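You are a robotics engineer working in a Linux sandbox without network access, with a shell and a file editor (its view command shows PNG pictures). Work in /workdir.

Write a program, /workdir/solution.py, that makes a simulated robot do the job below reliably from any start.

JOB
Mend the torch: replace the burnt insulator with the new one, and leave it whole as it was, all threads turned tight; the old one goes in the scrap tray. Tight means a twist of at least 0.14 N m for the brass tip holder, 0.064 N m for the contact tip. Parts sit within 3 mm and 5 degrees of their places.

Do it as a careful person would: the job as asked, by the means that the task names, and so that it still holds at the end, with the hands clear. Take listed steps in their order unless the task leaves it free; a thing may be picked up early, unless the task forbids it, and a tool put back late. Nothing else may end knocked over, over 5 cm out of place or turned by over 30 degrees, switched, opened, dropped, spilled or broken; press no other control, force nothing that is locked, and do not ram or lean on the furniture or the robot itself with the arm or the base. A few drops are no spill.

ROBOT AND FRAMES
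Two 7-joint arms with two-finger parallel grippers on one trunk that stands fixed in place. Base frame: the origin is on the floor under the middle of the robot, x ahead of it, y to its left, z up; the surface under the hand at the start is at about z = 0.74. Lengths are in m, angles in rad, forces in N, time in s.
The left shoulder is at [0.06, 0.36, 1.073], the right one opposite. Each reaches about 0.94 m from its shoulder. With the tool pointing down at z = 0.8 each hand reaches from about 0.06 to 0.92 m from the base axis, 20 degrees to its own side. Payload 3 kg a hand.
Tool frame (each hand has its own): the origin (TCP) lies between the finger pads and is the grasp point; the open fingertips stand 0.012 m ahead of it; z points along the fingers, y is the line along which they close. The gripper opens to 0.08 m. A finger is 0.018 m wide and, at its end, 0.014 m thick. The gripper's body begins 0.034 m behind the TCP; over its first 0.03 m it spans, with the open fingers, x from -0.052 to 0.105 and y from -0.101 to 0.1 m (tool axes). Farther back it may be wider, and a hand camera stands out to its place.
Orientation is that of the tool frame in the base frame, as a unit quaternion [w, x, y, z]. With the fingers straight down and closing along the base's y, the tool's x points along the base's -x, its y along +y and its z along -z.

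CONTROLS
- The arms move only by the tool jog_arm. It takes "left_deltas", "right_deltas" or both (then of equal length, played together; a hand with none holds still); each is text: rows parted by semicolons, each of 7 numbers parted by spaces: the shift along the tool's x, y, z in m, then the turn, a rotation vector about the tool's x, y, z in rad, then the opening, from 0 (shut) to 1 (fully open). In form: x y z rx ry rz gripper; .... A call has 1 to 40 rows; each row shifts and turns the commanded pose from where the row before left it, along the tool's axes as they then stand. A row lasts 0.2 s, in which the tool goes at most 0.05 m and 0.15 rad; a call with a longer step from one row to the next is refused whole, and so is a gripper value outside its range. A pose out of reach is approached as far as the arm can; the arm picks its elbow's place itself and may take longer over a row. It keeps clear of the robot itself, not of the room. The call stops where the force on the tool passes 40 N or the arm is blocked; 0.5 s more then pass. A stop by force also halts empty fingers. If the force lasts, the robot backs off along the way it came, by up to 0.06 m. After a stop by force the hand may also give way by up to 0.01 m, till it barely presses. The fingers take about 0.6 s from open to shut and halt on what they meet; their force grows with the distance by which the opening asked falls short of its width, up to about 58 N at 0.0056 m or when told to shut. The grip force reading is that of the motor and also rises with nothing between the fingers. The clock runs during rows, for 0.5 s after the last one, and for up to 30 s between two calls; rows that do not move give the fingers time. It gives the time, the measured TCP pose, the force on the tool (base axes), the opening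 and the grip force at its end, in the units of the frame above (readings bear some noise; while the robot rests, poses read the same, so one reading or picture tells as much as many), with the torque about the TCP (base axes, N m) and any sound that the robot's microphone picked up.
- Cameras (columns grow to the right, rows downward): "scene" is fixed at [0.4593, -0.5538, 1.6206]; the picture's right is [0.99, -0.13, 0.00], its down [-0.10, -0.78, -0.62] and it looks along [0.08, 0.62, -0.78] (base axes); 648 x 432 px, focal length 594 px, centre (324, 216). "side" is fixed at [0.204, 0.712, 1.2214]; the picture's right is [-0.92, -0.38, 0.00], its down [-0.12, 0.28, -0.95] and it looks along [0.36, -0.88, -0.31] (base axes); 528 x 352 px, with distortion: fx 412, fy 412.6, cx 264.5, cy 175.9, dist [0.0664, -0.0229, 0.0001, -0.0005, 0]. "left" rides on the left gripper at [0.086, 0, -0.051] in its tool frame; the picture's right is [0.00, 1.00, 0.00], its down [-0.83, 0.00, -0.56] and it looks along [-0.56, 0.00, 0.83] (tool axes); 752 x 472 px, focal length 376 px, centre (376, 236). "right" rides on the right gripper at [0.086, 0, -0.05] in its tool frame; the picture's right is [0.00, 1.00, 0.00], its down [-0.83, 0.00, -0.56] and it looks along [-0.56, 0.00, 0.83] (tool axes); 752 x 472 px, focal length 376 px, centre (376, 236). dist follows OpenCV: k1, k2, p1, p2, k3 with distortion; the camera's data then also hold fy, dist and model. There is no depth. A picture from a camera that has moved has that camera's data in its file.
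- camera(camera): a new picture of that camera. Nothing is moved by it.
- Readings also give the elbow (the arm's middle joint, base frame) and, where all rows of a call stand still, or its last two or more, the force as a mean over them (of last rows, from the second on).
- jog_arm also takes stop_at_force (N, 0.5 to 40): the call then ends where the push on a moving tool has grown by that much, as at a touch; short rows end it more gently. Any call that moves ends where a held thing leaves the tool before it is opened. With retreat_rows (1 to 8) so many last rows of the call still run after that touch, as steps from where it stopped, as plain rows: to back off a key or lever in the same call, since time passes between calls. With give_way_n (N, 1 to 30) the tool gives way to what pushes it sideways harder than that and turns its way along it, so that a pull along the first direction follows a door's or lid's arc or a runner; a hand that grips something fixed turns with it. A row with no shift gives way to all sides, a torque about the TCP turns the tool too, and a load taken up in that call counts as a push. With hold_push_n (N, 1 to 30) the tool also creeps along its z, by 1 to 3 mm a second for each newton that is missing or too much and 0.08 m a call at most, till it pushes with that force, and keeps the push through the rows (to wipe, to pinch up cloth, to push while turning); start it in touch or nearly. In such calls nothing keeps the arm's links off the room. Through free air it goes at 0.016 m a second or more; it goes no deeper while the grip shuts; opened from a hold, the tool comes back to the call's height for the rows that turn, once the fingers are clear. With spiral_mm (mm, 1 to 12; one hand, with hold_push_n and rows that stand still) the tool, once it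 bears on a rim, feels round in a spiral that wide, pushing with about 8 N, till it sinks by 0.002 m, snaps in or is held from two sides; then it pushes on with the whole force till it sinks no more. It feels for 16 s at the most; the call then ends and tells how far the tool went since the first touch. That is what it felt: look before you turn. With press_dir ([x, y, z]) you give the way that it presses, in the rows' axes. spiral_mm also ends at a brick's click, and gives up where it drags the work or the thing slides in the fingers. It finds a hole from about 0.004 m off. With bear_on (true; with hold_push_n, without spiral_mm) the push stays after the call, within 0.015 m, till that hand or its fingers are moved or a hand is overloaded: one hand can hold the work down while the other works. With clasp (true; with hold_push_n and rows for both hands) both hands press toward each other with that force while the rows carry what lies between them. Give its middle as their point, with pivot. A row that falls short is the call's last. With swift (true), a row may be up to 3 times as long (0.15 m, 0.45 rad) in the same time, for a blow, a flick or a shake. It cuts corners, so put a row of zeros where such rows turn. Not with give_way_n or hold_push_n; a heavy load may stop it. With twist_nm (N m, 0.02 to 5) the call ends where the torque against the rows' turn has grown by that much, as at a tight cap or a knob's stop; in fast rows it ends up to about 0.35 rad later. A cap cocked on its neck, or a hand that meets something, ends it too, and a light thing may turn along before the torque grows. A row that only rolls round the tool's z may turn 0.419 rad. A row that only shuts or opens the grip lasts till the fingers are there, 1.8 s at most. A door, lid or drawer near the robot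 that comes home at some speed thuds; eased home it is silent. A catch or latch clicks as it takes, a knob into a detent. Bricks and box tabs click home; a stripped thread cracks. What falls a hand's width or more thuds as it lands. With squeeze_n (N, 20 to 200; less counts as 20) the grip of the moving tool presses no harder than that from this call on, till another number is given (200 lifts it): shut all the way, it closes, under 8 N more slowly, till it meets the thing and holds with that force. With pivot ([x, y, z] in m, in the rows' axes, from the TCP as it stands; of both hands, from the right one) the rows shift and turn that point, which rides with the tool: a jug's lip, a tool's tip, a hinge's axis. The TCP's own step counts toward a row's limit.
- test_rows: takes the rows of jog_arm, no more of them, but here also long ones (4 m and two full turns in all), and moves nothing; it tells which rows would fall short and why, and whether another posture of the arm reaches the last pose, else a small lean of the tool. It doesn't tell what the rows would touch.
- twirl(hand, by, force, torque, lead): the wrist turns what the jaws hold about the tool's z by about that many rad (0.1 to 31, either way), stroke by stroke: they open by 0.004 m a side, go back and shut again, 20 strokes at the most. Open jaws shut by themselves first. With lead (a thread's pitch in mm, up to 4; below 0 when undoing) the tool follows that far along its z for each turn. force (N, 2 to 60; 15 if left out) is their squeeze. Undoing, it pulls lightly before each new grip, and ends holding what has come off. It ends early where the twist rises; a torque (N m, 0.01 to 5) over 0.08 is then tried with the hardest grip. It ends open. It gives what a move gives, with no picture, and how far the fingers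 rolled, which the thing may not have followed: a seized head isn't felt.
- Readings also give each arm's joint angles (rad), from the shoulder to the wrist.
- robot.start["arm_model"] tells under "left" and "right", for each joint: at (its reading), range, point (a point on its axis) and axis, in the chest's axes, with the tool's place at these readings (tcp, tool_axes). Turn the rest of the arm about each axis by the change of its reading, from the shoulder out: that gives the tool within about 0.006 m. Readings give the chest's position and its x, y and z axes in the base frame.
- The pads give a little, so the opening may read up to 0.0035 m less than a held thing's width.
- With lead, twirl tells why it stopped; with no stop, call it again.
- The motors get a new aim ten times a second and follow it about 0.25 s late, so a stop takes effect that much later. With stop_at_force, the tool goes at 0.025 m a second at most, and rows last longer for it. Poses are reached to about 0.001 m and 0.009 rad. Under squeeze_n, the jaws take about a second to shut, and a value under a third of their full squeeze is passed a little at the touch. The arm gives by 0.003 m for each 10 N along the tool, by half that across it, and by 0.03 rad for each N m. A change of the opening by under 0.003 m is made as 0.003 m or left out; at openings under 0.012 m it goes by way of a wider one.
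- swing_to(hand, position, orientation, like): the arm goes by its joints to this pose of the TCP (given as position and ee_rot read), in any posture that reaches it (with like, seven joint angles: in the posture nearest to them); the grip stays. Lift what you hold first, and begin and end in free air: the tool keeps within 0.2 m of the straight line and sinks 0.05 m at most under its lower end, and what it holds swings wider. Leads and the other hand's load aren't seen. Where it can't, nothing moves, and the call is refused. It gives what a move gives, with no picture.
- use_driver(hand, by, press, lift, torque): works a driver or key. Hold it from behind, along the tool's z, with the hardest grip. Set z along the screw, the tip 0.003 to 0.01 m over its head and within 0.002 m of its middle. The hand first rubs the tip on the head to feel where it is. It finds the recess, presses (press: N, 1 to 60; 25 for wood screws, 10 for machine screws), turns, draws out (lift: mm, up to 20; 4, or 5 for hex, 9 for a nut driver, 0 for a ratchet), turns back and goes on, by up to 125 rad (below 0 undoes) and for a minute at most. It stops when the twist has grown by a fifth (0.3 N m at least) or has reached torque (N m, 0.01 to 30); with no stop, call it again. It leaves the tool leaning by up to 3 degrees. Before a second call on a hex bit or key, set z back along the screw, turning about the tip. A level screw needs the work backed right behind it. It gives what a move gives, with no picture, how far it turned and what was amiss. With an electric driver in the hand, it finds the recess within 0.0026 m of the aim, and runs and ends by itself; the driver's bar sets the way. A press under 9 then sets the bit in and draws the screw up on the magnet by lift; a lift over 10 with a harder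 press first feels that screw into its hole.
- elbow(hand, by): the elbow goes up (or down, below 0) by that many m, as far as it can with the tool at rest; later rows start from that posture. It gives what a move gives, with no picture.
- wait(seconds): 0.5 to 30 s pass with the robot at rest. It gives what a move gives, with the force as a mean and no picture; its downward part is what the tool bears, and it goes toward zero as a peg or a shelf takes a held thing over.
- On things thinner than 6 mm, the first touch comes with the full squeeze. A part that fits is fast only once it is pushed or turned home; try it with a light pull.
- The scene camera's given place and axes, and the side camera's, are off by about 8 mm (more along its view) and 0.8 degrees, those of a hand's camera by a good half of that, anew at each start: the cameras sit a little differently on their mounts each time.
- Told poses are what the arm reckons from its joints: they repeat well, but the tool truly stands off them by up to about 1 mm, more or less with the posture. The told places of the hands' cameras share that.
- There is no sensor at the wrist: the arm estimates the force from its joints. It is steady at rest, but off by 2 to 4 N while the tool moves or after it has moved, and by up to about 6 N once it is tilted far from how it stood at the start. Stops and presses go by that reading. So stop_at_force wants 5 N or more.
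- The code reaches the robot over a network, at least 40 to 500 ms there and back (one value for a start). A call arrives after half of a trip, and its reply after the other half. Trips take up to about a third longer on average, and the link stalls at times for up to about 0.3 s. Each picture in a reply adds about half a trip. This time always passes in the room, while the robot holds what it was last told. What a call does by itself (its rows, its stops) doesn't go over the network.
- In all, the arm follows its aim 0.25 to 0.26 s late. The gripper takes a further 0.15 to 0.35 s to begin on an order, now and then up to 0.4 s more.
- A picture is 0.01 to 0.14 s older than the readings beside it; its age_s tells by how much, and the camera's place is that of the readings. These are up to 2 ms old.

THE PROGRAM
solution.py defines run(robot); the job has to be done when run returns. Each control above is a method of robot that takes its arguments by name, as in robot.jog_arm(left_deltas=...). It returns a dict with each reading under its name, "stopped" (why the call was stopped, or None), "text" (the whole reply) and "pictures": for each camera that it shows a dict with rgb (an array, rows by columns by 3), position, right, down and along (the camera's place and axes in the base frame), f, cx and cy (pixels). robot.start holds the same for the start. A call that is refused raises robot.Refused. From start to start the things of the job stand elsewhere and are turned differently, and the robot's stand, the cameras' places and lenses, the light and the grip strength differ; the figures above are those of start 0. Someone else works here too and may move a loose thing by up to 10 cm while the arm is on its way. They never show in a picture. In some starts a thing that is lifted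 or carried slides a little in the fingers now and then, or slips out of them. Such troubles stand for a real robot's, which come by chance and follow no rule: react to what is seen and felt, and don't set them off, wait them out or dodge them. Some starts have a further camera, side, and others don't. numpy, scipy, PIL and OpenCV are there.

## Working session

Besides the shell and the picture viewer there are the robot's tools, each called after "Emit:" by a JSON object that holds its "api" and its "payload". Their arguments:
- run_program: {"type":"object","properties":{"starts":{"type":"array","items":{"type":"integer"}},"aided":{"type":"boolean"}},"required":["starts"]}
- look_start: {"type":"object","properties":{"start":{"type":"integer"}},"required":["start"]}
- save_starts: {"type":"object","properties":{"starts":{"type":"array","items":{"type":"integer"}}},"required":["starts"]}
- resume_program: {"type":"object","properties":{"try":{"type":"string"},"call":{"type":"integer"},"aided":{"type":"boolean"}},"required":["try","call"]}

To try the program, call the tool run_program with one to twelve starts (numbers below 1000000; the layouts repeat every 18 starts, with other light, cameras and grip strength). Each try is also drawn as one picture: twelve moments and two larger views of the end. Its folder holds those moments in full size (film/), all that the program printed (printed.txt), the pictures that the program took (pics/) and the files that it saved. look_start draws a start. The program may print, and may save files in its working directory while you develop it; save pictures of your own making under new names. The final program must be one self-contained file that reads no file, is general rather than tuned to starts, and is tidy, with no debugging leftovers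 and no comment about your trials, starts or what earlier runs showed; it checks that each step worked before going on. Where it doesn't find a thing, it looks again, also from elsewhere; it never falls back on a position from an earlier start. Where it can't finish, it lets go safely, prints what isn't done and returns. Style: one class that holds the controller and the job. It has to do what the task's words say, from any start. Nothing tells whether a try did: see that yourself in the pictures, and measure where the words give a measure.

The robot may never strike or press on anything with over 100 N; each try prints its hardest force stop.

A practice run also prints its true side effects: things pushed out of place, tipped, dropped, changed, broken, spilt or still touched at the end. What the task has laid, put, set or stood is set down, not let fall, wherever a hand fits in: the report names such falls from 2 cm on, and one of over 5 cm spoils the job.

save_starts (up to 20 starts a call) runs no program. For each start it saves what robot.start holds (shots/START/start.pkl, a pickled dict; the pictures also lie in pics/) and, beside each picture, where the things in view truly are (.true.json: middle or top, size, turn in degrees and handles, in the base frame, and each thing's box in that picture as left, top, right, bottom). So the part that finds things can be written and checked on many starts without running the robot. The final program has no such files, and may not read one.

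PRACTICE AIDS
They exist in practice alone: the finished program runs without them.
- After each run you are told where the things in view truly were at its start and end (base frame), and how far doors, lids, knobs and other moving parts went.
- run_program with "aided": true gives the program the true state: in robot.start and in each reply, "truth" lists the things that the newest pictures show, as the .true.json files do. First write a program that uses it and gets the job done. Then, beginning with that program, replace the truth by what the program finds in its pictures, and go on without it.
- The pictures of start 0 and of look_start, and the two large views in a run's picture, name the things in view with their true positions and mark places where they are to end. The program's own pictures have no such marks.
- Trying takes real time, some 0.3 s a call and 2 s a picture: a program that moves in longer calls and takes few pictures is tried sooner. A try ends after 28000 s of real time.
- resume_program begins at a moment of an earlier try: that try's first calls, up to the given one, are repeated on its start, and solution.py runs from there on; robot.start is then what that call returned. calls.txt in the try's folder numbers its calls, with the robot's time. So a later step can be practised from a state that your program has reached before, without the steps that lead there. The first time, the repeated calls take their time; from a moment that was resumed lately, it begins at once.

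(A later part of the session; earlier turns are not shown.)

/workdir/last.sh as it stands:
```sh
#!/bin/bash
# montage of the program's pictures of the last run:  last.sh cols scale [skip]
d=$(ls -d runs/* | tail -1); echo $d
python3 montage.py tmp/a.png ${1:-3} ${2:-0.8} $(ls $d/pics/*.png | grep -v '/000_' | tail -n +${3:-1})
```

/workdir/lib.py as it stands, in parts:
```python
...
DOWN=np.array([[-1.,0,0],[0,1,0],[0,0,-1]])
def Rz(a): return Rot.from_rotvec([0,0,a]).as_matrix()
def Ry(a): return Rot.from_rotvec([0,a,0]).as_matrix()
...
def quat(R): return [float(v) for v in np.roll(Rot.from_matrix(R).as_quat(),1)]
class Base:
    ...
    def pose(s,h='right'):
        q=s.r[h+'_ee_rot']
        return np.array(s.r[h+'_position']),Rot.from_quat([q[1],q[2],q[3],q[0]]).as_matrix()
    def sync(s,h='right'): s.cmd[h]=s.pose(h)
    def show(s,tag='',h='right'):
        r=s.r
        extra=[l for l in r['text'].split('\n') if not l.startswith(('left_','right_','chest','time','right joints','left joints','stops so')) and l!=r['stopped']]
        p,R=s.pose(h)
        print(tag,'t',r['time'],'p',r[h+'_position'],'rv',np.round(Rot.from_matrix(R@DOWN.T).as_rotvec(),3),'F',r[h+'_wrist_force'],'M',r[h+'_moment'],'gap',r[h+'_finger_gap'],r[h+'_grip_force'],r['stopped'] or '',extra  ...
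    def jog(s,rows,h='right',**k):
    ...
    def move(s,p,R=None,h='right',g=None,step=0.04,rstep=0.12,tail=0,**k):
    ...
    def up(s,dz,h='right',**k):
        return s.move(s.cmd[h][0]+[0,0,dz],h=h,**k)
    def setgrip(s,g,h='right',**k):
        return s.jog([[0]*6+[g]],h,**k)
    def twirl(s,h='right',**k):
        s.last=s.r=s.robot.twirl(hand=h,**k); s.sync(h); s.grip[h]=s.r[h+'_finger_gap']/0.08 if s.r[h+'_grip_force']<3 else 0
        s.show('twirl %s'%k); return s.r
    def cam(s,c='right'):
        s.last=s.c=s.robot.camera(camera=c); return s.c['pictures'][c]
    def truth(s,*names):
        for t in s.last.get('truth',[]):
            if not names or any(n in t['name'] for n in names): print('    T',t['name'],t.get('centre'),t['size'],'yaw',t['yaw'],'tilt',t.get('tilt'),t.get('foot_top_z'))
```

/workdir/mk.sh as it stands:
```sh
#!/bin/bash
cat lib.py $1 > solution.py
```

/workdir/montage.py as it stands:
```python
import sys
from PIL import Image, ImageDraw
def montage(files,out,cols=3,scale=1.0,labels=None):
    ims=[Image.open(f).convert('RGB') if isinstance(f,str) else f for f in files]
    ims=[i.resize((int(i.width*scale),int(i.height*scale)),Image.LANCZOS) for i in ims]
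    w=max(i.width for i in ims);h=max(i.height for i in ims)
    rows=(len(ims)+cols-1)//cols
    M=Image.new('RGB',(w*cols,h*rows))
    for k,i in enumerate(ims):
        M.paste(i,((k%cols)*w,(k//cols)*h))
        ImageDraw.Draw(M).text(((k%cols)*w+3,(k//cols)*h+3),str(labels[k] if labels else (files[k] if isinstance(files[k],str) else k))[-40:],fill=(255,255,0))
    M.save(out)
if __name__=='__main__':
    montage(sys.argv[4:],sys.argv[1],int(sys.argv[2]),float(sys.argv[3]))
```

```bash
cd /workdir; d=$(ls -d runs/* | tail -1); sed -e 's/\[0.027, 0.027, 0.069\]//' $d/printed.txt | cut -c1-170 | head -60
```

```text
---- 200 0.002
a t 10.0 p [0.5901, -0.1002, 0.9063] rv [-0.004  0.002  1.565] F [0.7, 0.1, 1.0] M [0.13, 0.14, -0.07] gap 0.04 0.0  
grip t 11.4 p [0.59, -0.1003, 0.9063] rv [-0.004  0.002  1.574] F [-0.4, -0.7, 1.4] M [0.17, 0.11, 0.05] gap 0.0262 58.2  
pull t 14.8 p [0.5903, -0.1002, 0.9296] rv [-0.002  0.     1.574] F [0.5, -0.7, -0.2] M [0.21, 0.08, -0.07] gap 0.0262 58.0  ['heard: pop']
    T gas nozzle [0.591, -0.1, 0.925]  yaw -90.0 tilt 0 [0.891, 0.96]
pull t 17.1 p [0.5895, -0.1004, 0.9849] rv [-0.002  0.     1.574] F [-0.8, -0.1, 0.5] M [0.21, -0.11, -0.03] gap 0.0262 58.1  
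    T gas nozzle [0.59, -0.1, 0.981]  yaw -90.0 tilt 0 [0.946, 1.015]
push t 20.1 p [0.5903, -0.1003, 0.9296] rv [-0.002  0.     1.574] F [0.6, -0.8, 0.5] M [0.22, 0.14, 0.03] gap 0.0262 58.2  
    T gas nozzle [0.591, -0.1, 0.925]  yaw -90.0 tilt 0 [0.89, 0.96]
push t 21.8 p [0.5903, -0.1004, 0.9252] rv [-0.004  0.002  1.574] F [0.3, 0.2, 1.2] M [0.16, -0.01, -0.05] gap 0.0262 58.3  
    T gas nozzle [0.591, -0.1, 0.921]  yaw -90.0 tilt 0 [0.886, 0.956]
push t 23.4 p [0.5905, -0.1005, 0.9226] rv [-0.004 -0.002  1.574] F [1.7, 0.6, 4.3] M [0.01, 0.15, 0.12] gap 0.0262 58.1  
    T gas nozzle [0.591, -0.1, 0.918]  yaw -90.0 tilt 0 [0.884, 0.953]
push t 25.1 p [0.5906, -0.1003, 0.9188] rv [-0.004  0.002  1.574] F [-0.7, 1.2, 2.6] M [-0.01, 0.06, 0.07] gap 0.0262 57.8  
    T gas nozzle [0.591, -0.1, 0.914]  yaw -90.0 tilt 0 [0.88, 0.949]
push t 26.7 p [0.5908, -0.1003, 0.9156] rv [-0.004  0.002  1.574] F [-0.7, -0.9, 4.4] M [0.14, 0.06, 0.0] gap 0.0262 58.1  
    T gas nozzle [0.591, -0.1, 0.911]  yaw -90.0 tilt 0 [0.877, 0.946]
push t 28.3 p [0.5907, -0.1003, 0.9145] rv [-0.004  0.002  1.574] F [-2.6, -1.7, 10.0] M [0.07, 0.09, 0.02] gap 0.0262 58.5  
    T gas nozzle [0.591, -0.1, 0.91]  yaw -90.0 tilt 0 [0.875, 0.945]
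home t 30.5 p [0.5904, -0.1002, 0.9059] rv [-0.004  0.     1.576] F [-6.0, -3.0, 19.6] M [0.17, 0.13, -0.02] gap 0.0262 57.7  ['heard: snap']
    T gas nozzle [0.591, -0.1, 0.901]  yaw -90.0 tilt 0 [0.867, 0.936]
---- 200 0.008
a t 33.6 p [0.5901, -0.0997, 0.9021] rv [ 0.    -0.007  1.568] F [-3.0, -1.7, 10.1] M [0.18, 0.1, 0.08] gap 0.0403 0.1  
grip t 34.8 p [0.5905, -0.0995, 0.902] rv [ 0.007 -0.004  1.568] F [-1.3, -1.0, 9.4] M [0.17, 0.21, 0.09] gap 0.0264 57.6  
pull t 36.4 p [0.5894, -0.1003, 0.9211] rv [0.009 0.    1.568] F [-0.9, -0.4, 0.2] M [0.22, -0.1, -0.13] gap 0.0264 58.2  ['heard: pop']
    T gas nozzle [0.59, -0.1, 0.921]  yaw -90.0 tilt 1 [0.886, 0.956]
pull t 38.6 p [0.5899, -0.1004, 0.9775] rv [0.009 0.    1.568] F [-1.0, -1.0, -0.8] M [0.28, 0.01, -0.12] gap 0.0264 57.9  
    T gas nozzle [0.59, -0.1, 0.977]  yaw -90.0 tilt 1 [0.942, 1.012]
push t 41.6 p [0.5896, -0.1, 0.9219] rv [0.009 0.    1.568] F [0.6, 0.0, 0.8] M [0.08, 0.09, 0.1] gap 0.0264 58.0  
    T gas nozzle [0.59, -0.1, 0.922]  yaw -90.0 tilt 1 [0.887, 0.957]
push t 43.2 p [0.5897, -0.0994, 0.9187] rv [ 0.007 -0.002  1.568] F [0.6, 1.4, 2.7] M [0.27, 0.03, -0.02] gap 0.0264 57.4  
    T gas nozzle [0.59, -0.099, 0.918]  yaw -90.0 tilt 1 [0.884, 0.953]
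push t 44.9 p [0.5895, -0.0996, 0.9149] rv [ 0.009 -0.002  1.568] F [0.5, 3.2, 2.9] M [0.18, 0.09, 0.0] gap 0.0264 58.0  
    T gas nozzle [0.59, -0.1, 0.915]  yaw -90.0 tilt 1 [0.88, 0.95]
push t 46.5 p [0.5894, -0.0993, 0.9117] rv [0.009 0.    1.568] F [-0.4, 0.8, 4.9] M [0.26, 0.0, 0.02] gap 0.0264 57.2  
    T gas nozzle [0.59, -0.099, 0.911]  yaw -90.0 tilt 1 [0.876, 0.946]
push t 48.2 p [0.5898, -0.0995, 0.9102] rv [0.007 0.    1.568] F [-1.8, 0.2, 8.6] M [0.14, -0.01, -0.01] gap 0.0264 58.2  
    T gas nozzle [0.59, -0.099, 0.91]  yaw -90.0 tilt 1 [0.875, 0.945]
push t 49.8 p [0.5901, -0.0994, 0.9092] rv [ 0.009 -0.002  1.568] F [-2.4, 1.4, 13.3] M [0.09, 0.14, -0.01] gap 0.0264 57.5  
    T gas nozzle [0.59, -0.099, 0.909]  yaw -90.0 tilt 1 [0.874, 0.944]
home t 52.0 p [0.5905, -0.0996, 0.9017] rv [ 0.009 -0.009  1.568] F [-2.9, 0.3, 17.3] M [0.12, 0.01, 0.08] gap 0.0264 58.2  ['heard: snap']
    T gas nozzle [0.591, -0.1, 0.901]  yaw -90.0 tilt 0 [0.867, 0.936]
---- 30 0.002
a t 55.1 p [0.5902, -0.1001, 0.9012] rv [-0.004  0.002  1.569] F [0.7, -0.5, 8.0] M [0.21, 0.13, 0.05] gap 0.0403 0.0  
grip t 57.0 p [0.5902, -0.1001, 0.9012] rv [-0.007 -0.002  1.571] F [1.3, 0.7, 8.3] M [0.27, 0.16, 0.06] gap 0.0267 28.2  
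pull t 60.4 p [0.589, -0.0998, 0.9208] rv [-0.007  0.004  1.569] F [-0.6, 0.3, -1.0] M [0.0, 0.06, -0.09] gap 0.0267 27.9  ['heard: pop']
    T gas nozzle [0.589, -0.1, 0.921]  yaw -90.0 tilt 0 [0.886, 0.956]
pull t 62.6 p [0.589, -0.0993, 0.9763] rv [-0.007  0.004  1.569] F [0.4, 0.5, 0.0] M [0.11, 0.05, -0.06] gap 0.0267 27.7  
    T gas nozzle [0.589, -0.099, 0.977]  yaw -90.0 tilt 0 [0.942, 1.011]
push t 65.7 p [0.5889, -0.1009, 0.9204] rv [-0.007  0.004  1.569] F [0.8, -0.1, 0.6] M [0.3, 0.08, -0.08] gap 0.0267 27.7  
    T gas nozzle [0.589, -0.1, 0.921]  yaw -90.0 tilt 0 [0.886, 0.955]
push t 67.3 p [0.5895, -0.1, 0.9178] rv [-0.007  0.004  1.569] F [0.2, -0.4, 3.5] M [0.2, 0.02, 0.01] gap 0.0267 27.9  
    T gas nozzle [0.59, -0.1, 0.918]  yaw -90.0 tilt 0 [0.883, 0.953]
push t 68.9 p [0.5894, -0.1, 0.9135] rv [-0.007  0.004  1.569] F [0.5, 1.0, 2.5] M [0.16, 0.1, 0.06] gap 0.0267 27.8  
    T gas nozzle [0.589, -0.1, 0.914]  yaw -90.0 tilt 0 [0.879, 0.948]
push t 70.5 p [0.5892, -0.1001, 0.911] rv [-0.007  0.004  1.569] F [-0.1, -0.1, 5.8] M [0.11, 0.21, 0.1] gap 0.0267 27.9  
    T gas nozzle [0.59, -0.1, 0.911]  yaw -90.0 tilt 0 [0.877, 0.946]
push t 72.1 p [0.5894, -0.0999, 0.9095] rv [-0.007  0.004  1.569] F [-1.7, -1.7, 10.4] M [0.19, 0.2, 0.11] gap 0.0267 27.6  
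    T gas nozzle [0.59, -0.1, 0.91]  yaw -90.0 tilt 0 [0.875, 0.944]
push t 73.8 p [0.5896, -0.0998, 0.9048] rv [-0.009  0.002  1.569] F [-0.1, 0.4, 8.4] M [-0.05, -0.09, -0.14] gap 0.0267 27.8  
```

```bash
cd /workdir; cat >> lib.py <<'E'
    def swing(s,p,R,h='right'):
        s.last=s.r=s.robot.swing_to(hand=h,position=[float(v) for v in p],orientation=quat(R),like=list(s.r[h+'_joint angles'])); s.cmd[h]=(np.array(p,float),R)
X,Y=0.59,-0.1
W=Rz(np.pi/2)@DOWN
E
cat > e7.py <<'E'
def run(robot):
    b=Base(robot)
    R=Rz(-np.pi/2)@Ry(-1.0)@DOWN
    b.r=robot.swing_to(hand='left',position=[X,Y+0.15,0.94],orientation=quat(R)); b.sync('left')
    b.move([X,Y,0.97],W,g=0.5,tail=1)
    b.move([X,Y,0.904],step=0.015,tail=1); b.show('a')
    b.setgrip(0); b.show('grip')
    b.move([X,Y,0.93],step=0.003); b.show('pull')
    b.move([X,Y,0.985],step=0.015,tail=1); b.show('pull'); b.cam('left'); b.truth('gas nozzle')
    b.move([X,Y-0.33,0.985]); b.truth('gas nozzle')
    b.move([X,Y-0.33,0.815],tail=1); b.show('over');b.cam(); b.truth('gas nozzle')
    b.move([X,Y-0.33,0.78],step=0.003,stop_at_force=6); b.show('down'); b.truth('gas nozzle')
    b.setgrip(0.5); b.show('open'); b.truth('gas nozzle')
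    b.up(0.18); b.show('up')
    b.swing([X,Y-0.3,0.97],W); b.show('swing'); print(b.r['right_joint angles'])
    b.move([X,Y,0.97],tail=1,g=0.3); b.show('over')
    b.move([X,Y,0.922],tail=1,step=0.015); b.show('at tip'); b.cam('left')
    b.setgrip(0); b.show('grip'); b.truth('tip')
    for i in range(8):
        b.jog([[0,0,0,0,0,-0.03,0]]+[[0]*7]*2); b.show('turn'); b.truth('tip')
    for i in range(4):
        b.jog([[0,0,0,0,0,-0.15,0]]*4+[[0]*7]*2); b.show('turn'); b.truth('tip')
    b.cam('left')
E
./mk.sh e7.py
```

```text
(no output)
```

Emit:
{"api": "run_program", "payload": {"starts": [0], "aided": true}}

```text
start 0: the program ran to its end; ended at 49 s after 31 calls; force stops 0; side effects: torch tip is still touched; picture: runs/009_start0/film.png
truly, at the start (base frame, m): new insulator middle [0.57, -0.001, 0.75], turned 67.0 degrees; steel nozzle ring middle [0.59, -0.1, 0.861], turned -90.0 degrees; contact tip middle [0.59, -0.1, 0.917], turned -90.0 degrees; gas nozzle middle [0.59, -0.1, 0.902], turned -90.0 degrees; burnt insulator middle [0.59, -0.1, 0.855], turned -90.0 degrees; torch scrap top [0.467, 0.049, 0.744], turned 2.0 degrees
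truly, at the end (base frame, m): new insulator middle [0.57, -0.001, 0.75], turned 67.0 degrees; steel nozzle ring middle [0.59, -0.1, 0.861], turned -90.0 degrees; gas diffuser middle [0.59, -0.1, 0.874], turned -90.0 degrees; brass tip holder middle [0.59, -0.1, 0.896], turned 57.0 degrees; contact tip middle [0.59, -0.1, 0.918], turned 57.0 degrees; gas nozzle middle [0.591, -0.43, 0.786], turned -90.0 degrees; burnt insulator middle [0.59, -0.1, 0.855], turned -90.0 degrees; torch scrap top [0.467, 0.049, 0.744], turned 2.0 degrees; scrap tray middle [0.467, 0.049, 0.755], turned 2.0 degrees; leaflet middle [0.888, -0.007, 0.873], turned -80.0 degrees
, 0.034] yaw -85.0 tilt 0 [0.9, 0.934]
turn t 38.2 p [0.5899, -0.0996, 0.9218] rv [0.002 0.002 1.718] F [-0.1, 1.0, 1.6] M [0.16, -0.02, 0.05] gap 0.011 57.5  
    T brass tip holder [0.59, -0.1, 0.895] [0.019, 0.019, 0.025] yaw -83.0 tilt 0 [0.883, 0.908]
    T contact tip [0.59, -0.1, 0.917] [0.012, 0.012, 0.034] yaw -83.0 tilt 0 [0.9, 0.934]
turn t 39.4 p [0.5899, -0.0996, 0.9218] rv [0.002 0.002 1.746] F [-0.1, 0.3, 1.1] M [0.23, 0.0, 0.0] gap 0.011 57.9  
    T brass tip holder [0.59, -0.1, 0.895] [0.019, 0.019, 0.025] yaw -82.0 tilt 0 [0.883, 0.908]
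    T contact tip [0.59, -0.1, 0.917] [0.012, 0.012, 0.034] yaw -82.0 tilt 0 [0.9, 0.934]
turn t 40.6 p [0.5898, -0.0996, 0.9218] rv [0.002 0.002 1.779] F [-0.7, -0.7, 1.0] M [0.2, 0.09, 0.0] gap 0.011 58.0  
    T brass tip holder [0.59, -0.1, 0.895] [0.019, 0.019, 0.025] yaw -80.0 tilt 0 [0.883, 0.908]
    T contact tip [0.59, -0.1, 0.917] [0.012, 0.012, 0.034] yaw -80.0 tilt 0 [0.9, 0.934]
turn t 41.8 p [0.5898, -0.0996, 0.9218] rv [0.    0.002 1.809] F [-0.3, -1.3, 1.3] M [0.23, 0.16, -0.01] gap 0.011 58.0  
    T brass tip holder [0.59, -0.1, 0.895] [0.019, 0.019, 0.025] yaw -78.0 tilt 0 [0.883, 0.908]
    T contact tip [0.59, -0.1, 0.917] [0.012, 0.012, 0.034] yaw -78.0 tilt 0 [0.9, 0.934]
turn t 43.7 p [0.5897, -0.0997, 0.922] rv [0.003 0.    2.411] F [0.4, 1.4, 1.2] M [0.16, 0.04, 0.05] gap 0.011 58.2  
    T brass tip holder [0.59, -0.1, 0.896] [0.019, 0.019, 0.025] yaw -44.0 tilt 0 [0.883, 0.908]
    T contact tip [0.59, -0.1, 0.917] [0.012, 0.012, 0.034] yaw -44.0 tilt 0 [0.9, 0.934]
turn t 45.5 p [0.5897, -0.0997, 0.9222] rv [0.003 0.003 3.008] F [-0.2, -0.5, 1.4] M [0.15, 0.11, 0.02] gap 0.011 57.9  
    T brass tip holder [0.59, -0.1, 0.896] [0.019, 0.019, 0.025] yaw -11.0 tilt 0 [0.883, 0.908]
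    T contact tip [0.59, -0.1, 0.917] [0.012, 0.012, 0.034] yaw -11.0 tilt 0 [0.9, 0.934]
turn t 47.3 p [0.5896, -0.1001, 0.9225] rv [-0.    -0.    -2.673] F [-0.4, -0.4, 1.4] M [0.13, 0.05, 0.0] gap 0.011 58.2  
    T brass tip holder [0.59, -0.1, 0.896] [0.019, 0.019, 0.025] yaw 23.0 tilt 0 [0.883, 0.908]
    T contact tip [0.59, -0.1, 0.917] [0.012, 0.012, 0.034] yaw 23.0 tilt 0 [0.9, 0.934]
turn t 49.1 p [0.5897, -0.1001, 0.9227] rv [-0.    -0.    -2.068] F [-0.9, -0.7, 4.4] M [0.21, 0.08, -0.01] gap 0.011 58.5  
    T brass tip holder [0.59, -0.1, 0.896] [0.019, 0.019, 0.025] yaw 57.0 tilt 0 [0.883, 0.908]
    T contact tip [0.59, -0.1, 0.918] [0.012, 0.012, 0.034] yaw 57.0 tilt 0 [0.901, 0.935]
```

```bash
cd /workdir; d=$(ls -d runs/* | tail -1); cat $d/printed.txt | cut -c1-200 | head -24; tail -3 $d/calls.txt
```

```text
a t 9.8 p [0.5898, -0.1003, 0.9042] rv [-0.004  0.002  1.565] F [0.7, 1.4, 1.1] M [0.01, 0.18, -0.02] gap 0.04 0.1  
grip t 11.0 p [0.5898, -0.1004, 0.9043] rv [-0.002  0.     1.574] F [0.6, 0.7, 0.8] M [0.04, 0.18, -0.05] gap 0.0264 57.9  
pull t 13.5 p [0.5901, -0.1002, 0.9304] rv [-0.002  0.     1.574] F [-1.4, -0.4, 0.5] M [0.15, -0.17, -0.08] gap 0.0264 58.0  ['heard: pop']
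pull t 15.1 p [0.5898, -0.1001, 0.985] rv [-0.002  0.     1.574] F [0.9, 0.2, 0.5] M [0.05, 0.11, -0.02] gap 0.0264 58.1  
    T gas nozzle [0.59, -0.1, 0.983] [0.027, 0.027, 0.069] yaw -90.0 tilt 0 [0.948, 1.017]
    T gas nozzle [0.59, -0.43, 0.983] [0.027, 0.027, 0.069] yaw -90.0 tilt 0 [0.948, 1.018]
over t 19.5 p [0.5901, -0.4308, 0.8151] rv [ 0.    -0.002  1.568] F [0.4, -1.1, 0.8] M [0.26, 0.16, -0.01] gap 0.0264 58.3  
    T gas nozzle [0.591, -0.431, 0.813] [0.027, 0.027, 0.069] yaw -90.0 tilt 0 [0.778, 0.848]
down t 22.6 p [0.5904, -0.4305, 0.7889] rv [-0.002 -0.002  1.568] F [-0.6, 1.5, 1.8] M [-0.08, -0.01, 0.1] gap 0.0264 57.4 stopped in row 11 (right hand): the force on the tool changed by as much as w
    T gas nozzle [0.591, -0.43, 0.787] [0.027, 0.027, 0.069] yaw -90.0 tilt 0 [0.752, 0.821]
open t 23.9 p [0.5904, -0.4305, 0.7888] rv [ 0.    -0.002  1.568] F [-0.4, 0.8, 2.7] M [0.01, -0.01, -0.01] gap 0.0403 0.0  
    T gas nozzle [0.591, -0.43, 0.786] [0.027, 0.027, 0.069] yaw -90.0 tilt 0 [0.752, 0.821]
up t 25.5 p [0.5902, -0.4309, 0.969] rv [-0.002 -0.002  1.568] F [-0.6, 0.3, 0.0] M [0.12, -0.01, -0.04] gap 0.0403 0.1  
swing t 26.4 p [0.5895, -0.4002, 0.9696] rv [-0.002 -0.002  1.568] F [-0.2, -0.5, 0.6] M [0.31, 0.01, 0.02] gap 0.0403 0.1  
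[-0.051, 0.08, -0.024, 2.251, 0.002, 0.808, -1.646]
over t 28.8 p [0.59, -0.1, 0.97] rv [-0.004 -0.002  1.568] F [0.3, -0.2, 1.2] M [-0.04, 0.18, -0.05] gap 0.0243 0.0  
at tip t 30.4 p [0.59, -0.0996, 0.9217] rv [-0.002 -0.002  1.568] F [0.0, -0.9, 0.6] M [0.2, 0.04, -0.01] gap 0.0243 0.1  
grip t 32.0 p [0.5899, -0.0996, 0.9218] rv [-0.002 -0.002  1.568] F [-0.7, -1.1, 1.4] M [0.16, 0.02, 0.0] gap 0.011 58.9  
    T brass tip holder [0.59, -0.1, 0.895] [0.019, 0.019, 0.025] yaw -90.0 tilt 0 [0.883, 0.908]
    T contact tip [0.59, -0.1, 0.917] [0.012, 0.012, 0.034] yaw -90.0 tilt 0 [0.9, 0.934]
turn t 33.3 p [0.5899, -0.0996, 0.9218] rv [0.    0.    1.599] F [0.1, -0.9, 1.8] M [0.27, 0.15, -0.06] gap 0.011 58.0  
    T brass tip holder [0.59, -0.1, 0.895] [0.019, 0.019, 0.025] yaw -89.0 tilt 0 [0.883, 0.908]
    T contact tip [0.59, -0.1, 0.917] [0.012, 0.012, 0.034] yaw -89.0 tilt 0 [0.9, 0.934]
turn t 34.5 p [0.5899, -0.0996, 0.9218] rv [0.    0.    1.632] F [0.6, 0.0, 1.7] M [0.23, 0.22, -0.03] gap 0.011 58.3  
29 47.3 s jog_arm
30 49.1 s jog_arm
31 49.2 s camera
```

```bash
cd /workdir; sed -n 12,20p runs/009_start0/calls.txt; cat >> lib.py <<'E'
def yaws(b):
    return [(t['name'][:9],t['yaw'],t['centre'][2]) for t in b.last.get('truth',[]) if 'tip' in t['name']]
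def line(b,tag=''):
    r=b.r; p,R=b.pose()
    ex=[l for l in r['text'].split('\n') if l.startswith('heard')]
    print(tag,'z',p[2],'yaw %.3f'%np.arctan2(-R[1,0],-R[0,0]),'j7',r['right_joint angles'][6],'Fz',r['right_wrist_force'][2],'Mz',r['right_moment'][2],'gap',r['right_finger_gap'],yaws(b),ex or '',(r['stopped'] or '')[:100],flush=True)
E
cat > e8.py <<'E'
def run(robot):
    b=Base(robot); b.cmd['right']=(np.array([X,Y,0.922]),W)
    b.cam('left')
    for i in range(5):
        b.jog([[0,0,0,0,0,0.03,0.3]]+[[0]*6+[0.3]]*2); line(b,'free')
    b.move([X,Y,0.902],g=0.35,step=0.01,tail=1); line(b)
    b.setgrip(0); line(b,'grip')
    for i in range(28):
        b.jog([[0,0,0,0,0,0.025,0]]+[[0]*7]*2); line(b,'turn')
    b.cam('left')
E
./mk.sh e8.py
```

```text
12 23.9 s jog_arm
13 25.5 s jog_arm
14 26.4 s swing_to
15 28.8 s jog_arm
16 30.4 s jog_arm
17 30.6 s camera
18 32.0 s jog_arm
19 33.3 s jog_arm
20 34.5 s jog_arm
```

Emit:
{"api": "resume_program", "payload": {"try": "runs/009_start0", "call": 16, "aided": true}}

```text
start 0: the program ran to its end; ended at 74 s after 37 calls; force stops 0; side effects: torch holder is still touched; picture: runs/010_start0/film.png
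truly, at the start (base frame, m): new insulator middle [0.57, -0.001, 0.75], turned 67.0 degrees; steel nozzle ring middle [0.59, -0.1, 0.861], turned -90.0 degrees; contact tip middle [0.59, -0.1, 0.917], turned -90.0 degrees; gas nozzle middle [0.59, -0.1, 0.902], turned -90.0 degrees; burnt insulator middle [0.59, -0.1, 0.855], turned -90.0 degrees; torch scrap top [0.467, 0.049, 0.744], turned 2.0 degrees
truly, at the end (base frame, m): new insulator middle [0.57, -0.001, 0.75], turned 67.0 degrees; steel nozzle ring middle [0.59, -0.1, 0.861], turned -90.0 degrees; gas diffuser middle [0.59, -0.1, 0.874], turned -90.0 degrees; brass tip holder middle [0.59, -0.1, 0.895], turned -99.0 degrees; contact tip middle [0.59, -0.1, 0.917], turned -99.0 degrees; gas nozzle middle [0.591, -0.43, 0.786], turned -90.0 degrees; burnt insulator middle [0.59, -0.1, 0.855], turned -90.0 degrees; torch scrap top [0.467, 0.049, 0.744], turned 2.0 degrees; scrap tray middle [0.467, 0.049, 0.755], turned 2.0 degrees; leaflet middle [0.888, -0.007, 0.873], turned -80.0 degrees
.4 Mz 0.2 gap 0.0176 [('brass tip', -96.0, 0.895), ('contact t', -96.0, 0.917)]  
turn z 0.9023 yaw 1.205 j7 -0.695 Fz 1.9 Mz 0.36 gap 0.0174 [('brass tip', -97.0, 0.895), ('contact t', -97.0, 0.917)]  
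turn z 0.9023 yaw 1.179 j7 -0.672 Fz 1.4 Mz 0.25 gap 0.0174 [('brass tip', -97.0, 0.895), ('contact t', -97.0, 0.917)]  
turn z 0.9023 yaw 1.152 j7 -0.646 Fz 2.3 Mz 0.41 gap 0.0174 [('brass tip', -97.0, 0.895), ('contact t', -97.0, 0.917)]  
turn z 0.9023 yaw 1.129 j7 -0.621 Fz 1.5 Mz 0.18 gap 0.0174 [('brass tip', -97.0, 0.895), ('contact t', -97.0, 0.917)]  
turn z 0.9023 yaw 1.103 j7 -0.599 Fz 1.8 Mz 0.25 gap 0.0174 [('brass tip', -97.0, 0.895), ('contact t', -97.0, 0.917)]  
turn z 0.9022 yaw 1.079 j7 -0.574 Fz 1.7 Mz 0.03 gap 0.0174 [('brass tip', -98.0, 0.895), ('contact t', -98.0, 0.917)]  
turn z 0.9022 yaw 1.052 j7 -0.55 Fz 1.3 Mz 0.01 gap 0.0176 [('brass tip', -98.0, 0.895), ('contact t', -98.0, 0.917)]  
turn z 0.9022 yaw 1.028 j7 -0.527 Fz 1.5 Mz 0.08 gap 0.0176 [('brass tip', -98.0, 0.895), ('contact t', -98.0, 0.917)]  
turn z 0.9022 yaw 1.003 j7 -0.504 Fz 1.7 Mz 0.07 gap 0.0176 [('brass tip', -98.0, 0.895), ('contact t', -98.0, 0.917)]  
turn z 0.9022 yaw 0.978 j7 -0.482 Fz 2.1 Mz 0.07 gap 0.0176 [('brass tip', -98.0, 0.895), ('contact t', -98.0, 0.917)]  
turn z 0.9022 yaw 0.951 j7 -0.454 Fz 1.1 Mz 0.12 gap 0.0176 [('brass tip', -98.0, 0.895), ('contact t', -98.0, 0.917)]  
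turn z 0.9022 yaw 0.926 j7 -0.431 Fz 1.2 Mz 0.22 gap 0.0174 [('brass tip', -98.0, 0.895), ('contact t', -98.0, 0.917)]  
turn z 0.9022 yaw 0.902 j7 -0.408 Fz 0.8 Mz 0.2 gap 0.0174 [('brass tip', -98.0, 0.895), ('contact t', -98.0, 0.917)]  
turn z 0.9022 yaw 0.880 j7 -0.387 Fz 1.5 Mz 0.28 gap 0.0174 [('brass tip', -98.0, 0.895), ('contact t', -98.0, 0.917)]  
turn z 0.9022 yaw 0.851 j7 -0.361 Fz 1.4 Mz 0.24 gap 0.0173 [('brass tip', -98.0, 0.895), ('contact t', -98.0, 0.917)]  
turn z 0.9022 yaw 0.830 j7 -0.339 Fz 1.7 Mz 0.08 gap 0.0173 [('brass tip', -98.0, 0.895), ('contact t', -98.0, 0.917)]  
turn z 0.9022 yaw 0.804 j7 -0.314 Fz 1.6 Mz 0.21 gap 0.0173 [('brass tip', -99.0, 0.895), ('contact t', -99.0, 0.917)]  
turn z 0.9022 yaw 0.782 j7 -0.295 Fz 1.6 Mz 0.29 gap 0.0173 [('brass tip', -99.0, 0.895), ('contact t', -99.0, 0.917)]  
turn z 0.9022 yaw 0.754 j7 -0.267 Fz 1.1 Mz 0.16 gap 0.0173 [('brass tip', -99.0, 0.895), ('contact t', -99.0, 0.917)]  
turn z 0.9022 yaw 0.730 j7 -0.246 Fz 2.1 Mz 0.14 gap 0.0173 [('brass tip', -99.0, 0.895), ('contact t', -99.0, 0.917)]
```

```bash
cd /workdir; d=$(ls -d runs/* | tail -1); cat $d/printed.txt | cut -c1-200 | head -12
```

```text
free z 0.922 yaw 1.543 j7 -1.025 Fz 1.3 Mz 0.0 gap 0.0243 [('brass tip', -90.0, 0.895), ('contact t', -90.0, 0.917)]  
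free z 0.9219 yaw 1.514 j7 -0.997 Fz 1.8 Mz 0.07 gap 0.0243 [('brass tip', -90.0, 0.895), ('contact t', -90.0, 0.917)]  
free z 0.9219 yaw 1.482 j7 -0.965 Fz 0.7 Mz 0.04 gap 0.0243 [('brass tip', -90.0, 0.895), ('contact t', -90.0, 0.917)]  
free z 0.9218 yaw 1.449 j7 -0.934 Fz 1.6 Mz -0.02 gap 0.0243 [('brass tip', -90.0, 0.895), ('contact t', -90.0, 0.917)]  
free z 0.9218 yaw 1.424 j7 -0.909 Fz 1.3 Mz -0.04 gap 0.0243 [('brass tip', -90.0, 0.895), ('contact t', -90.0, 0.917)]  
 z 0.9023 yaw 1.424 j7 -0.902 Fz 1.3 Mz 0.02 gap 0.0285 [('brass tip', -90.0, 0.895), ('contact t', -90.0, 0.917)]  
grip z 0.9023 yaw 1.424 j7 -0.899 Fz 1.4 Mz 0.02 gap 0.0176 [('brass tip', -90.0, 0.895), ('contact t', -90.0, 0.917)]  
turn z 0.9023 yaw 1.398 j7 -0.878 Fz 1.8 Mz 0.13 gap 0.0176 [('brass tip', -91.0, 0.895), ('contact t', -91.0, 0.917)]  
turn z 0.9023 yaw 1.377 j7 -0.855 Fz 1.2 Mz 0.1 gap 0.0176 [('brass tip', -93.0, 0.895), ('contact t', -93.0, 0.917)]  
turn z 0.9023 yaw 1.355 j7 -0.834 Fz 1.7 Mz 0.02 gap 0.0176 [('brass tip', -94.0, 0.895), ('contact t', -94.0, 0.917)]  
turn z 0.9023 yaw 1.327 j7 -0.81 Fz 1.0 Mz 0.2 gap 0.0176 [('brass tip', -95.0, 0.895), ('contact t', -95.0, 0.917)]  
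turn z 0.9023 yaw 1.305 j7 -0.789 Fz 1.7 Mz 0.2 gap 0.0176 [('brass tip', -95.0, 0.895), ('contact t', -95.0, 0.917)]  
```

```bash
cd /workdir; cat > e9.py <<'E'
def run(robot):
    b=Base(robot); b.cmd['right']=(np.array([X,Y,0.922]),W)
    b.cam('left')
    b.move([X,Y,0.902],g=0.35,step=0.01,tail=1); line(b)
    b.twirl(by=3,force=40,torque=0.16,lead=2); line(b)
    b.twirl(by=-3,force=58,lead=-2); line(b)
    b.twirl(by=-6.28,force=58,lead=-2); line(b)
    b.cam('left')
    b.twirl(by=-20,force=58,lead=-2); line(b)
    b.cam('left');b.cam()
    b.up(0.04,step=0.005); line(b)
    b.cam('left');b.cam(); b.truth('tip')
E
./mk.sh e9.py
```

```text
(no output)
```

Emit:
{"api": "resume_program", "payload": {"try": "runs/009_start0", "call": 16, "aided": true}}

```text
start 0: the program ran to its end; ended at 182 s after 12 calls; force stops 0; side effects: none; picture: runs/011_start0/film.png
truly, at the start (base frame, m): new insulator middle [0.57, -0.001, 0.75], turned 67.0 degrees; steel nozzle ring middle [0.59, -0.1, 0.861], turned -90.0 degrees; contact tip middle [0.59, -0.1, 0.917], turned -90.0 degrees; gas nozzle middle [0.59, -0.1, 0.902], turned -90.0 degrees; burnt insulator middle [0.59, -0.1, 0.855], turned -90.0 degrees; torch scrap top [0.467, 0.049, 0.744], turned 2.0 degrees
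truly, at the end (base frame, m): new insulator middle [0.57, -0.001, 0.75], turned 67.0 degrees; steel nozzle ring middle [0.59, -0.1, 0.861], turned -90.0 degrees; gas diffuser middle [0.59, -0.1, 0.874], turned -90.0 degrees; brass tip holder middle [0.59, -0.1, 0.9], turned 64.0 degrees; contact tip middle [0.59, -0.1, 0.922], turned 64.0 degrees; gas nozzle middle [0.591, -0.43, 0.786], turned -90.0 degrees; burnt insulator middle [0.59, -0.1, 0.855], turned -90.0 degrees; torch scrap top [0.467, 0.049, 0.744], turned 2.0 degrees; scrap tray middle [0.467, 0.049, 0.755], turned 2.0 degrees; leaflet middle [0.888, -0.007, 0.873], turned -80.0 degrees
 z 0.9019 yaw 1.568 j7 -1.042 Fz 1.4 Mz 0.08 gap 0.0285 [('brass tip', -90.0, 0.895), ('contact t', -90.0, 0.917)]  
twirl {'by': 3, 'force': 40, 'torque': 0.16, 'lead': 2} t 44.4 p [0.5897, -0.0991, 0.9019] rv [-0.002 -0.002  1.436] F [-1.0, -0.7, 1.1] M [0.2, -0.19, -0.05] gap 0.0286 0.0 the twist at the wrist rose to the torque asked for ['fingers rolled: 0.035', 'strokes: 2', 'stopped: the twist at the wrist rose to the torque asked for']
 z 0.9019 yaw 1.436 j7 -0.913 Fz 1.1 Mz -0.05 gap 0.0286 [('brass tip', -91.0, 0.895), ('contact t', -91.0, 0.917)]  the twist at the wrist rose to the torque asked for
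twirl {'by': -3, 'force': 58, 'lead': -2} t 66.4 p [0.5895, -0.0995, 0.9024] rv [-0.005  0.     2.339] F [-0.3, -0.9, 1.7] M [0.24, 0.03, 0.1] gap 0.0285 0.1  ['fingers rolled: -3.002', 'strokes: 3']
 z 0.9024 yaw 2.339 j7 -1.723 Fz 1.7 Mz 0.1 gap 0.0285 [('brass tip', 81.0, 0.896), ('contact t', 81.0, 0.918)]  
twirl {'by': -6.28, 'force': 58, 'lead': -2} t 104.3 p [0.5895, -0.0996, 0.9044] rv [-0.01  -0.005  2.339] F [0.3, -0.2, 0.9] M [0.21, 0.12, -0.08] gap 0.0285 0.1  ['fingers rolled: -6.283', 'strokes: 4']
 z 0.9044 yaw 2.339 j7 -1.684 Fz 0.9 Mz -0.08 gap 0.0285 [('brass tip', 81.0, 0.898), ('contact t', 81.0, 0.919)]  
twirl {'by': -20, 'force': 58, 'lead': -2} t 178.6 p [0.5897, -0.1002, 0.9081] rv [-0.008 -0.015  2.316] F [-1.8, -0.6, 1.2] M [0.25, -0.02, 0.1] gap 0.0282 0.1  ['fingers rolled: -12.549', 'strokes: 7']
 z 0.9081 yaw 2.316 j7 -1.656 Fz 1.2 Mz 0.1 gap 0.0282 [('brass tip', 64.0, 0.9), ('contact t', 64.0, 0.922)]  
 z 0.9483 yaw 2.316 j7 -1.698 Fz 1.4 Mz -0.13 gap 0.0282 [('brass tip', 64.0, 0.9), ('contact t', 64.0, 0.922)]  
    T brass tip holder [0.59, -0.1, 0.9] [0.019, 0.019, 0.025] yaw 64.0 tilt 0 [0.887, 0.912]
    T contact tip [0.59, -0.1, 0.922] [0.012, 0.012, 0.034] yaw 64.0 tilt 0 [0.905, 0.939]
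```

```bash
cd /workdir; ./last.sh 3 0.8; d=$(ls -d runs/* | tail -1); head -3 $d/printed.txt
```

```text
runs/011_start0
 z 0.9019 yaw 1.568 j7 -1.042 Fz 1.4 Mz 0.08 gap 0.0285 [('brass tip', -90.0, 0.895), ('contact t', -90.0, 0.917)]  
twirl {'by': 3, 'force': 40, 'torque': 0.16, 'lead': 2} t 44.4 p [0.5897, -0.0991, 0.9019] rv [-0.002 -0.002  1.436] F [-1.0, -0.7, 1.1] M [0.2, -0.19, -0.05] gap 0.0286 0.0 the twist at the wrist rose to the torque asked for ['fingers rolled: 0.035', 'strokes: 2', 'stopped: the twist at the wrist rose to the torque asked for']
 z 0.9019 yaw 1.436 j7 -0.913 Fz 1.1 Mz -0.05 gap 0.0286 [('brass tip', -91.0, 0.895), ('contact t', -91.0, 0.917)]  the twist at the wrist rose to the torque asked for
```

View /workdir/tmp/a.png

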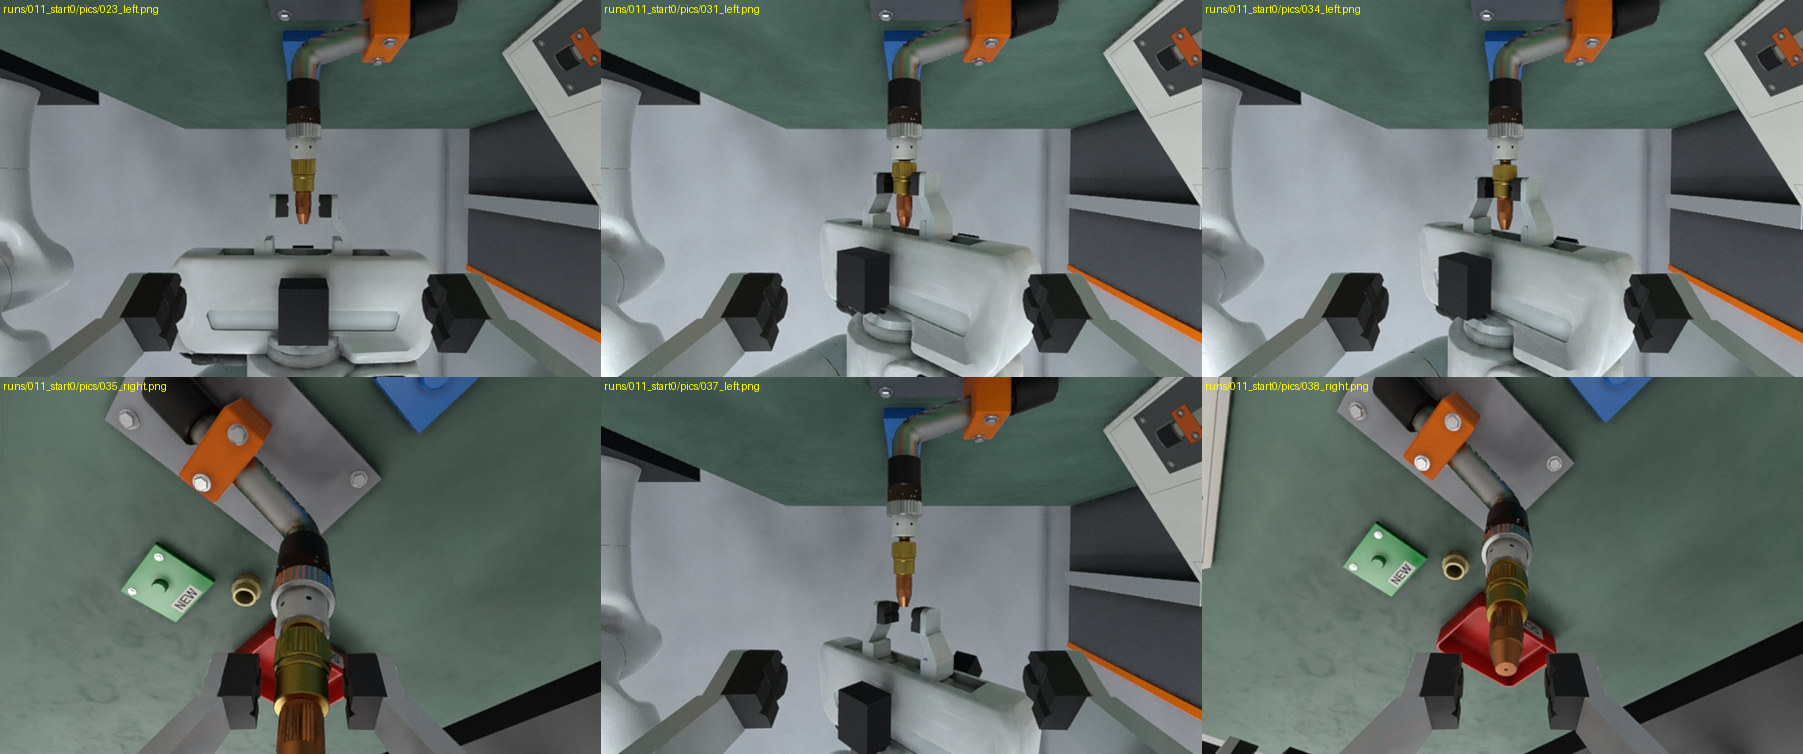

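```bash
cd /workdir; cat > e10.py <<'E'
def samples(b,n,g,d=0.025,**k):
    m=[];ys=[]
    for i in range(n):
        b.jog([[0,0,0,0,0,d,g]]+[[0]*6+[g]]*1,**k); m.append(b.r['right_moment'][2]); ys.append([int(y[1]) for y in yaws(b)])
        if 'heard' in b.r['text']: line(b)
    print('   mean %.3f sd %.3f se %.3f'%(np.mean(m[4:]),np.std(m[4:]),np.std(m[4:])/np.sqrt(n-4)),'grip',b.r['right_grip_force'],ys[::4],ys[-1],flush=True)
def run(robot):
    b=Base(robot); b.cmd['right']=(np.array([X,Y,0.922]),W)
    b.cam('left')
    for z,name in ((0.902,'holder'),(0.922,'tip')):
        b.move([X,Y,z],Rz(3.0)@DOWN,g=0.35,step=0.01,tail=1); line(b,name)
        samples(b,24,0.35)
        for sq in (20,30,42,200):
            b.setgrip(0,squeeze_n=sq); print('squeeze',sq)
            samples(b,24 if sq<200 else 44,0,0.02)
            b.setgrip(0.35)
        for tq in (0.1,0.16,0.22,0.3):
            b.twirl(by=1,force=58,torque=tq,lead=1.25); line(b)
        b.move([X,Y,0.922],g=0.35,step=0.01,tail=1)
E
./mk.sh e10.py
```

```text
(no output)
```

Emit:
{"api": "resume_program", "payload": {"try": "runs/009_start0", "call": 16, "aided": true}}

```text
start 0: the program ran to its end; ended at 416 s after 309 calls; force stops 0; side effects: none; picture: runs/012_start0/film.png
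truly, at the start (base frame, m): new insulator middle [0.57, -0.001, 0.75], turned 67.0 degrees; steel nozzle ring middle [0.59, -0.1, 0.861], turned -90.0 degrees; contact tip middle [0.59, -0.1, 0.917], turned -90.0 degrees; gas nozzle middle [0.59, -0.1, 0.902], turned -90.0 degrees; burnt insulator middle [0.59, -0.1, 0.855], turned -90.0 degrees; torch scrap top [0.467, 0.049, 0.744], turned 2.0 degrees
truly, at the end (base frame, m): new insulator middle [0.57, -0.001, 0.75], turned 67.0 degrees; steel nozzle ring middle [0.59, -0.1, 0.861], turned -90.0 degrees; gas diffuser middle [0.59, -0.1, 0.874], turned -91.0 degrees; brass tip holder middle [0.59, -0.1, 0.895], turned -101.0 degrees; contact tip middle [0.59, -0.1, 0.917], turned -99.0 degrees; gas nozzle middle [0.591, -0.43, 0.786], turned -90.0 degrees; burnt insulator middle [0.59, -0.1, 0.855], turned -90.0 degrees; torch scrap top [0.467, 0.049, 0.744], turned 2.0 degrees; scrap tray middle [0.467, 0.049, 0.755], turned 2.0 degrees; leaflet middle [0.888, -0.007, 0.873], turned -80.0 degrees
01, -101], [-101, -101], [-101, -101], [-101, -101]] [-101, -101]
squeeze 20
   mean -0.032 sd 0.051 se 0.012 grip 11.6 [[-101, -99], [-101, -99], [-101, -99], [-101, -99], [-101, -99], [-101, -99]] [-101, -99]
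squeeze 30
   mean -0.030 sd 0.063 se 0.014 grip 0.2 [[-101, -99], [-101, -99], [-101, -99], [-101, -99], [-101, -99], [-101, -99]] [-101, -99]
squeeze 42
   mean -0.066 sd 0.048 se 0.011 grip 0.0 [[-101, -99], [-101, -99], [-101, -99], [-101, -99], [-101, -99], [-101, -99]] [-101, -99]
squeeze 200
   mean -0.035 sd 0.056 se 0.009 grip 44.4 [[-101, -99], [-101, -99], [-101, -99], [-101, -99], [-101, -99], [-101, -99], [-101, -99], [-101, -99], [-101, -99], [-101, -99], [-101, -99]] [-101, -99]
twirl {'by': 1, 'force': 58, 'torque': 0.1, 'lead': 1.25} t 407.4 p [0.5529, -0.0965, 0.9046] rv [-0.01   0.077 -2.391] F [-0.9, 0.8, 0.7] M [0.1, -0.11, -0.05] gap 0.0 44.9 the jaws are shut, and hold nothing ['fingers rolled: 0.0', 'strokes: 0', 'stopped: the jaws are shut, and hold nothing']
 z 0.9046 yaw -2.392 j7 2.068 Fz 0.7 Mz -0.05 gap 0.0 [('brass tip', -101.0, 0.895), ('contact t', -99.0, 0.917)]  the jaws are shut, and hold nothing
twirl {'by': 1, 'force': 58, 'torque': 0.16, 'lead': 1.25} t 409.6 p [0.5529, -0.0965, 0.9046] rv [-0.01   0.077 -2.391] F [-1.1, 0.9, 0.6] M [0.12, -0.1, -0.05] gap 0.0 44.4 the jaws are shut, and hold nothing ['fingers rolled: 0.0', 'strokes: 0', 'stopped: the jaws are shut, and hold nothing']
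 z 0.9046 yaw -2.392 j7 2.068 Fz 0.6 Mz -0.05 gap 0.0 [('brass tip', -101.0, 0.895), ('contact t', -99.0, 0.917)]  the jaws are shut, and hold nothing
twirl {'by': 1, 'force': 58, 'torque': 0.22, 'lead': 1.25} t 411.7 p [0.5529, -0.0965, 0.9045] rv [-0.01   0.077 -2.391] F [-1.1, 0.9, 0.7] M [0.1, -0.1, -0.04] gap 0.0 44.7 the jaws are shut, and hold nothing ['fingers rolled: 0.0', 'strokes: 0', 'stopped: the jaws are shut, and hold nothing']
 z 0.9045 yaw -2.392 j7 2.068 Fz 0.7 Mz -0.04 gap 0.0 [('brass tip', -101.0, 0.895), ('contact t', -99.0, 0.917)]  the jaws are shut, and hold nothing
twirl {'by': 1, 'force': 58, 'torque': 0.3, 'lead': 1.25} t 413.8 p [0.5529, -0.0965, 0.9045] rv [-0.01   0.077 -2.391] F [-0.8, 1.0, 0.7] M [0.09, -0.09, -0.05] gap 0.0 43.9 the jaws are shut, and hold nothing ['fingers rolled: 0.0', 'strokes: 0', 'stopped: the jaws are shut, and hold nothing']
 z 0.9045 yaw -2.392 j7 2.068 Fz 0.7 Mz -0.05 gap 0.0 [('brass tip', -101.0, 0.895), ('contact t', -99.0, 0.917)]  the jaws are shut, and hold nothing
```

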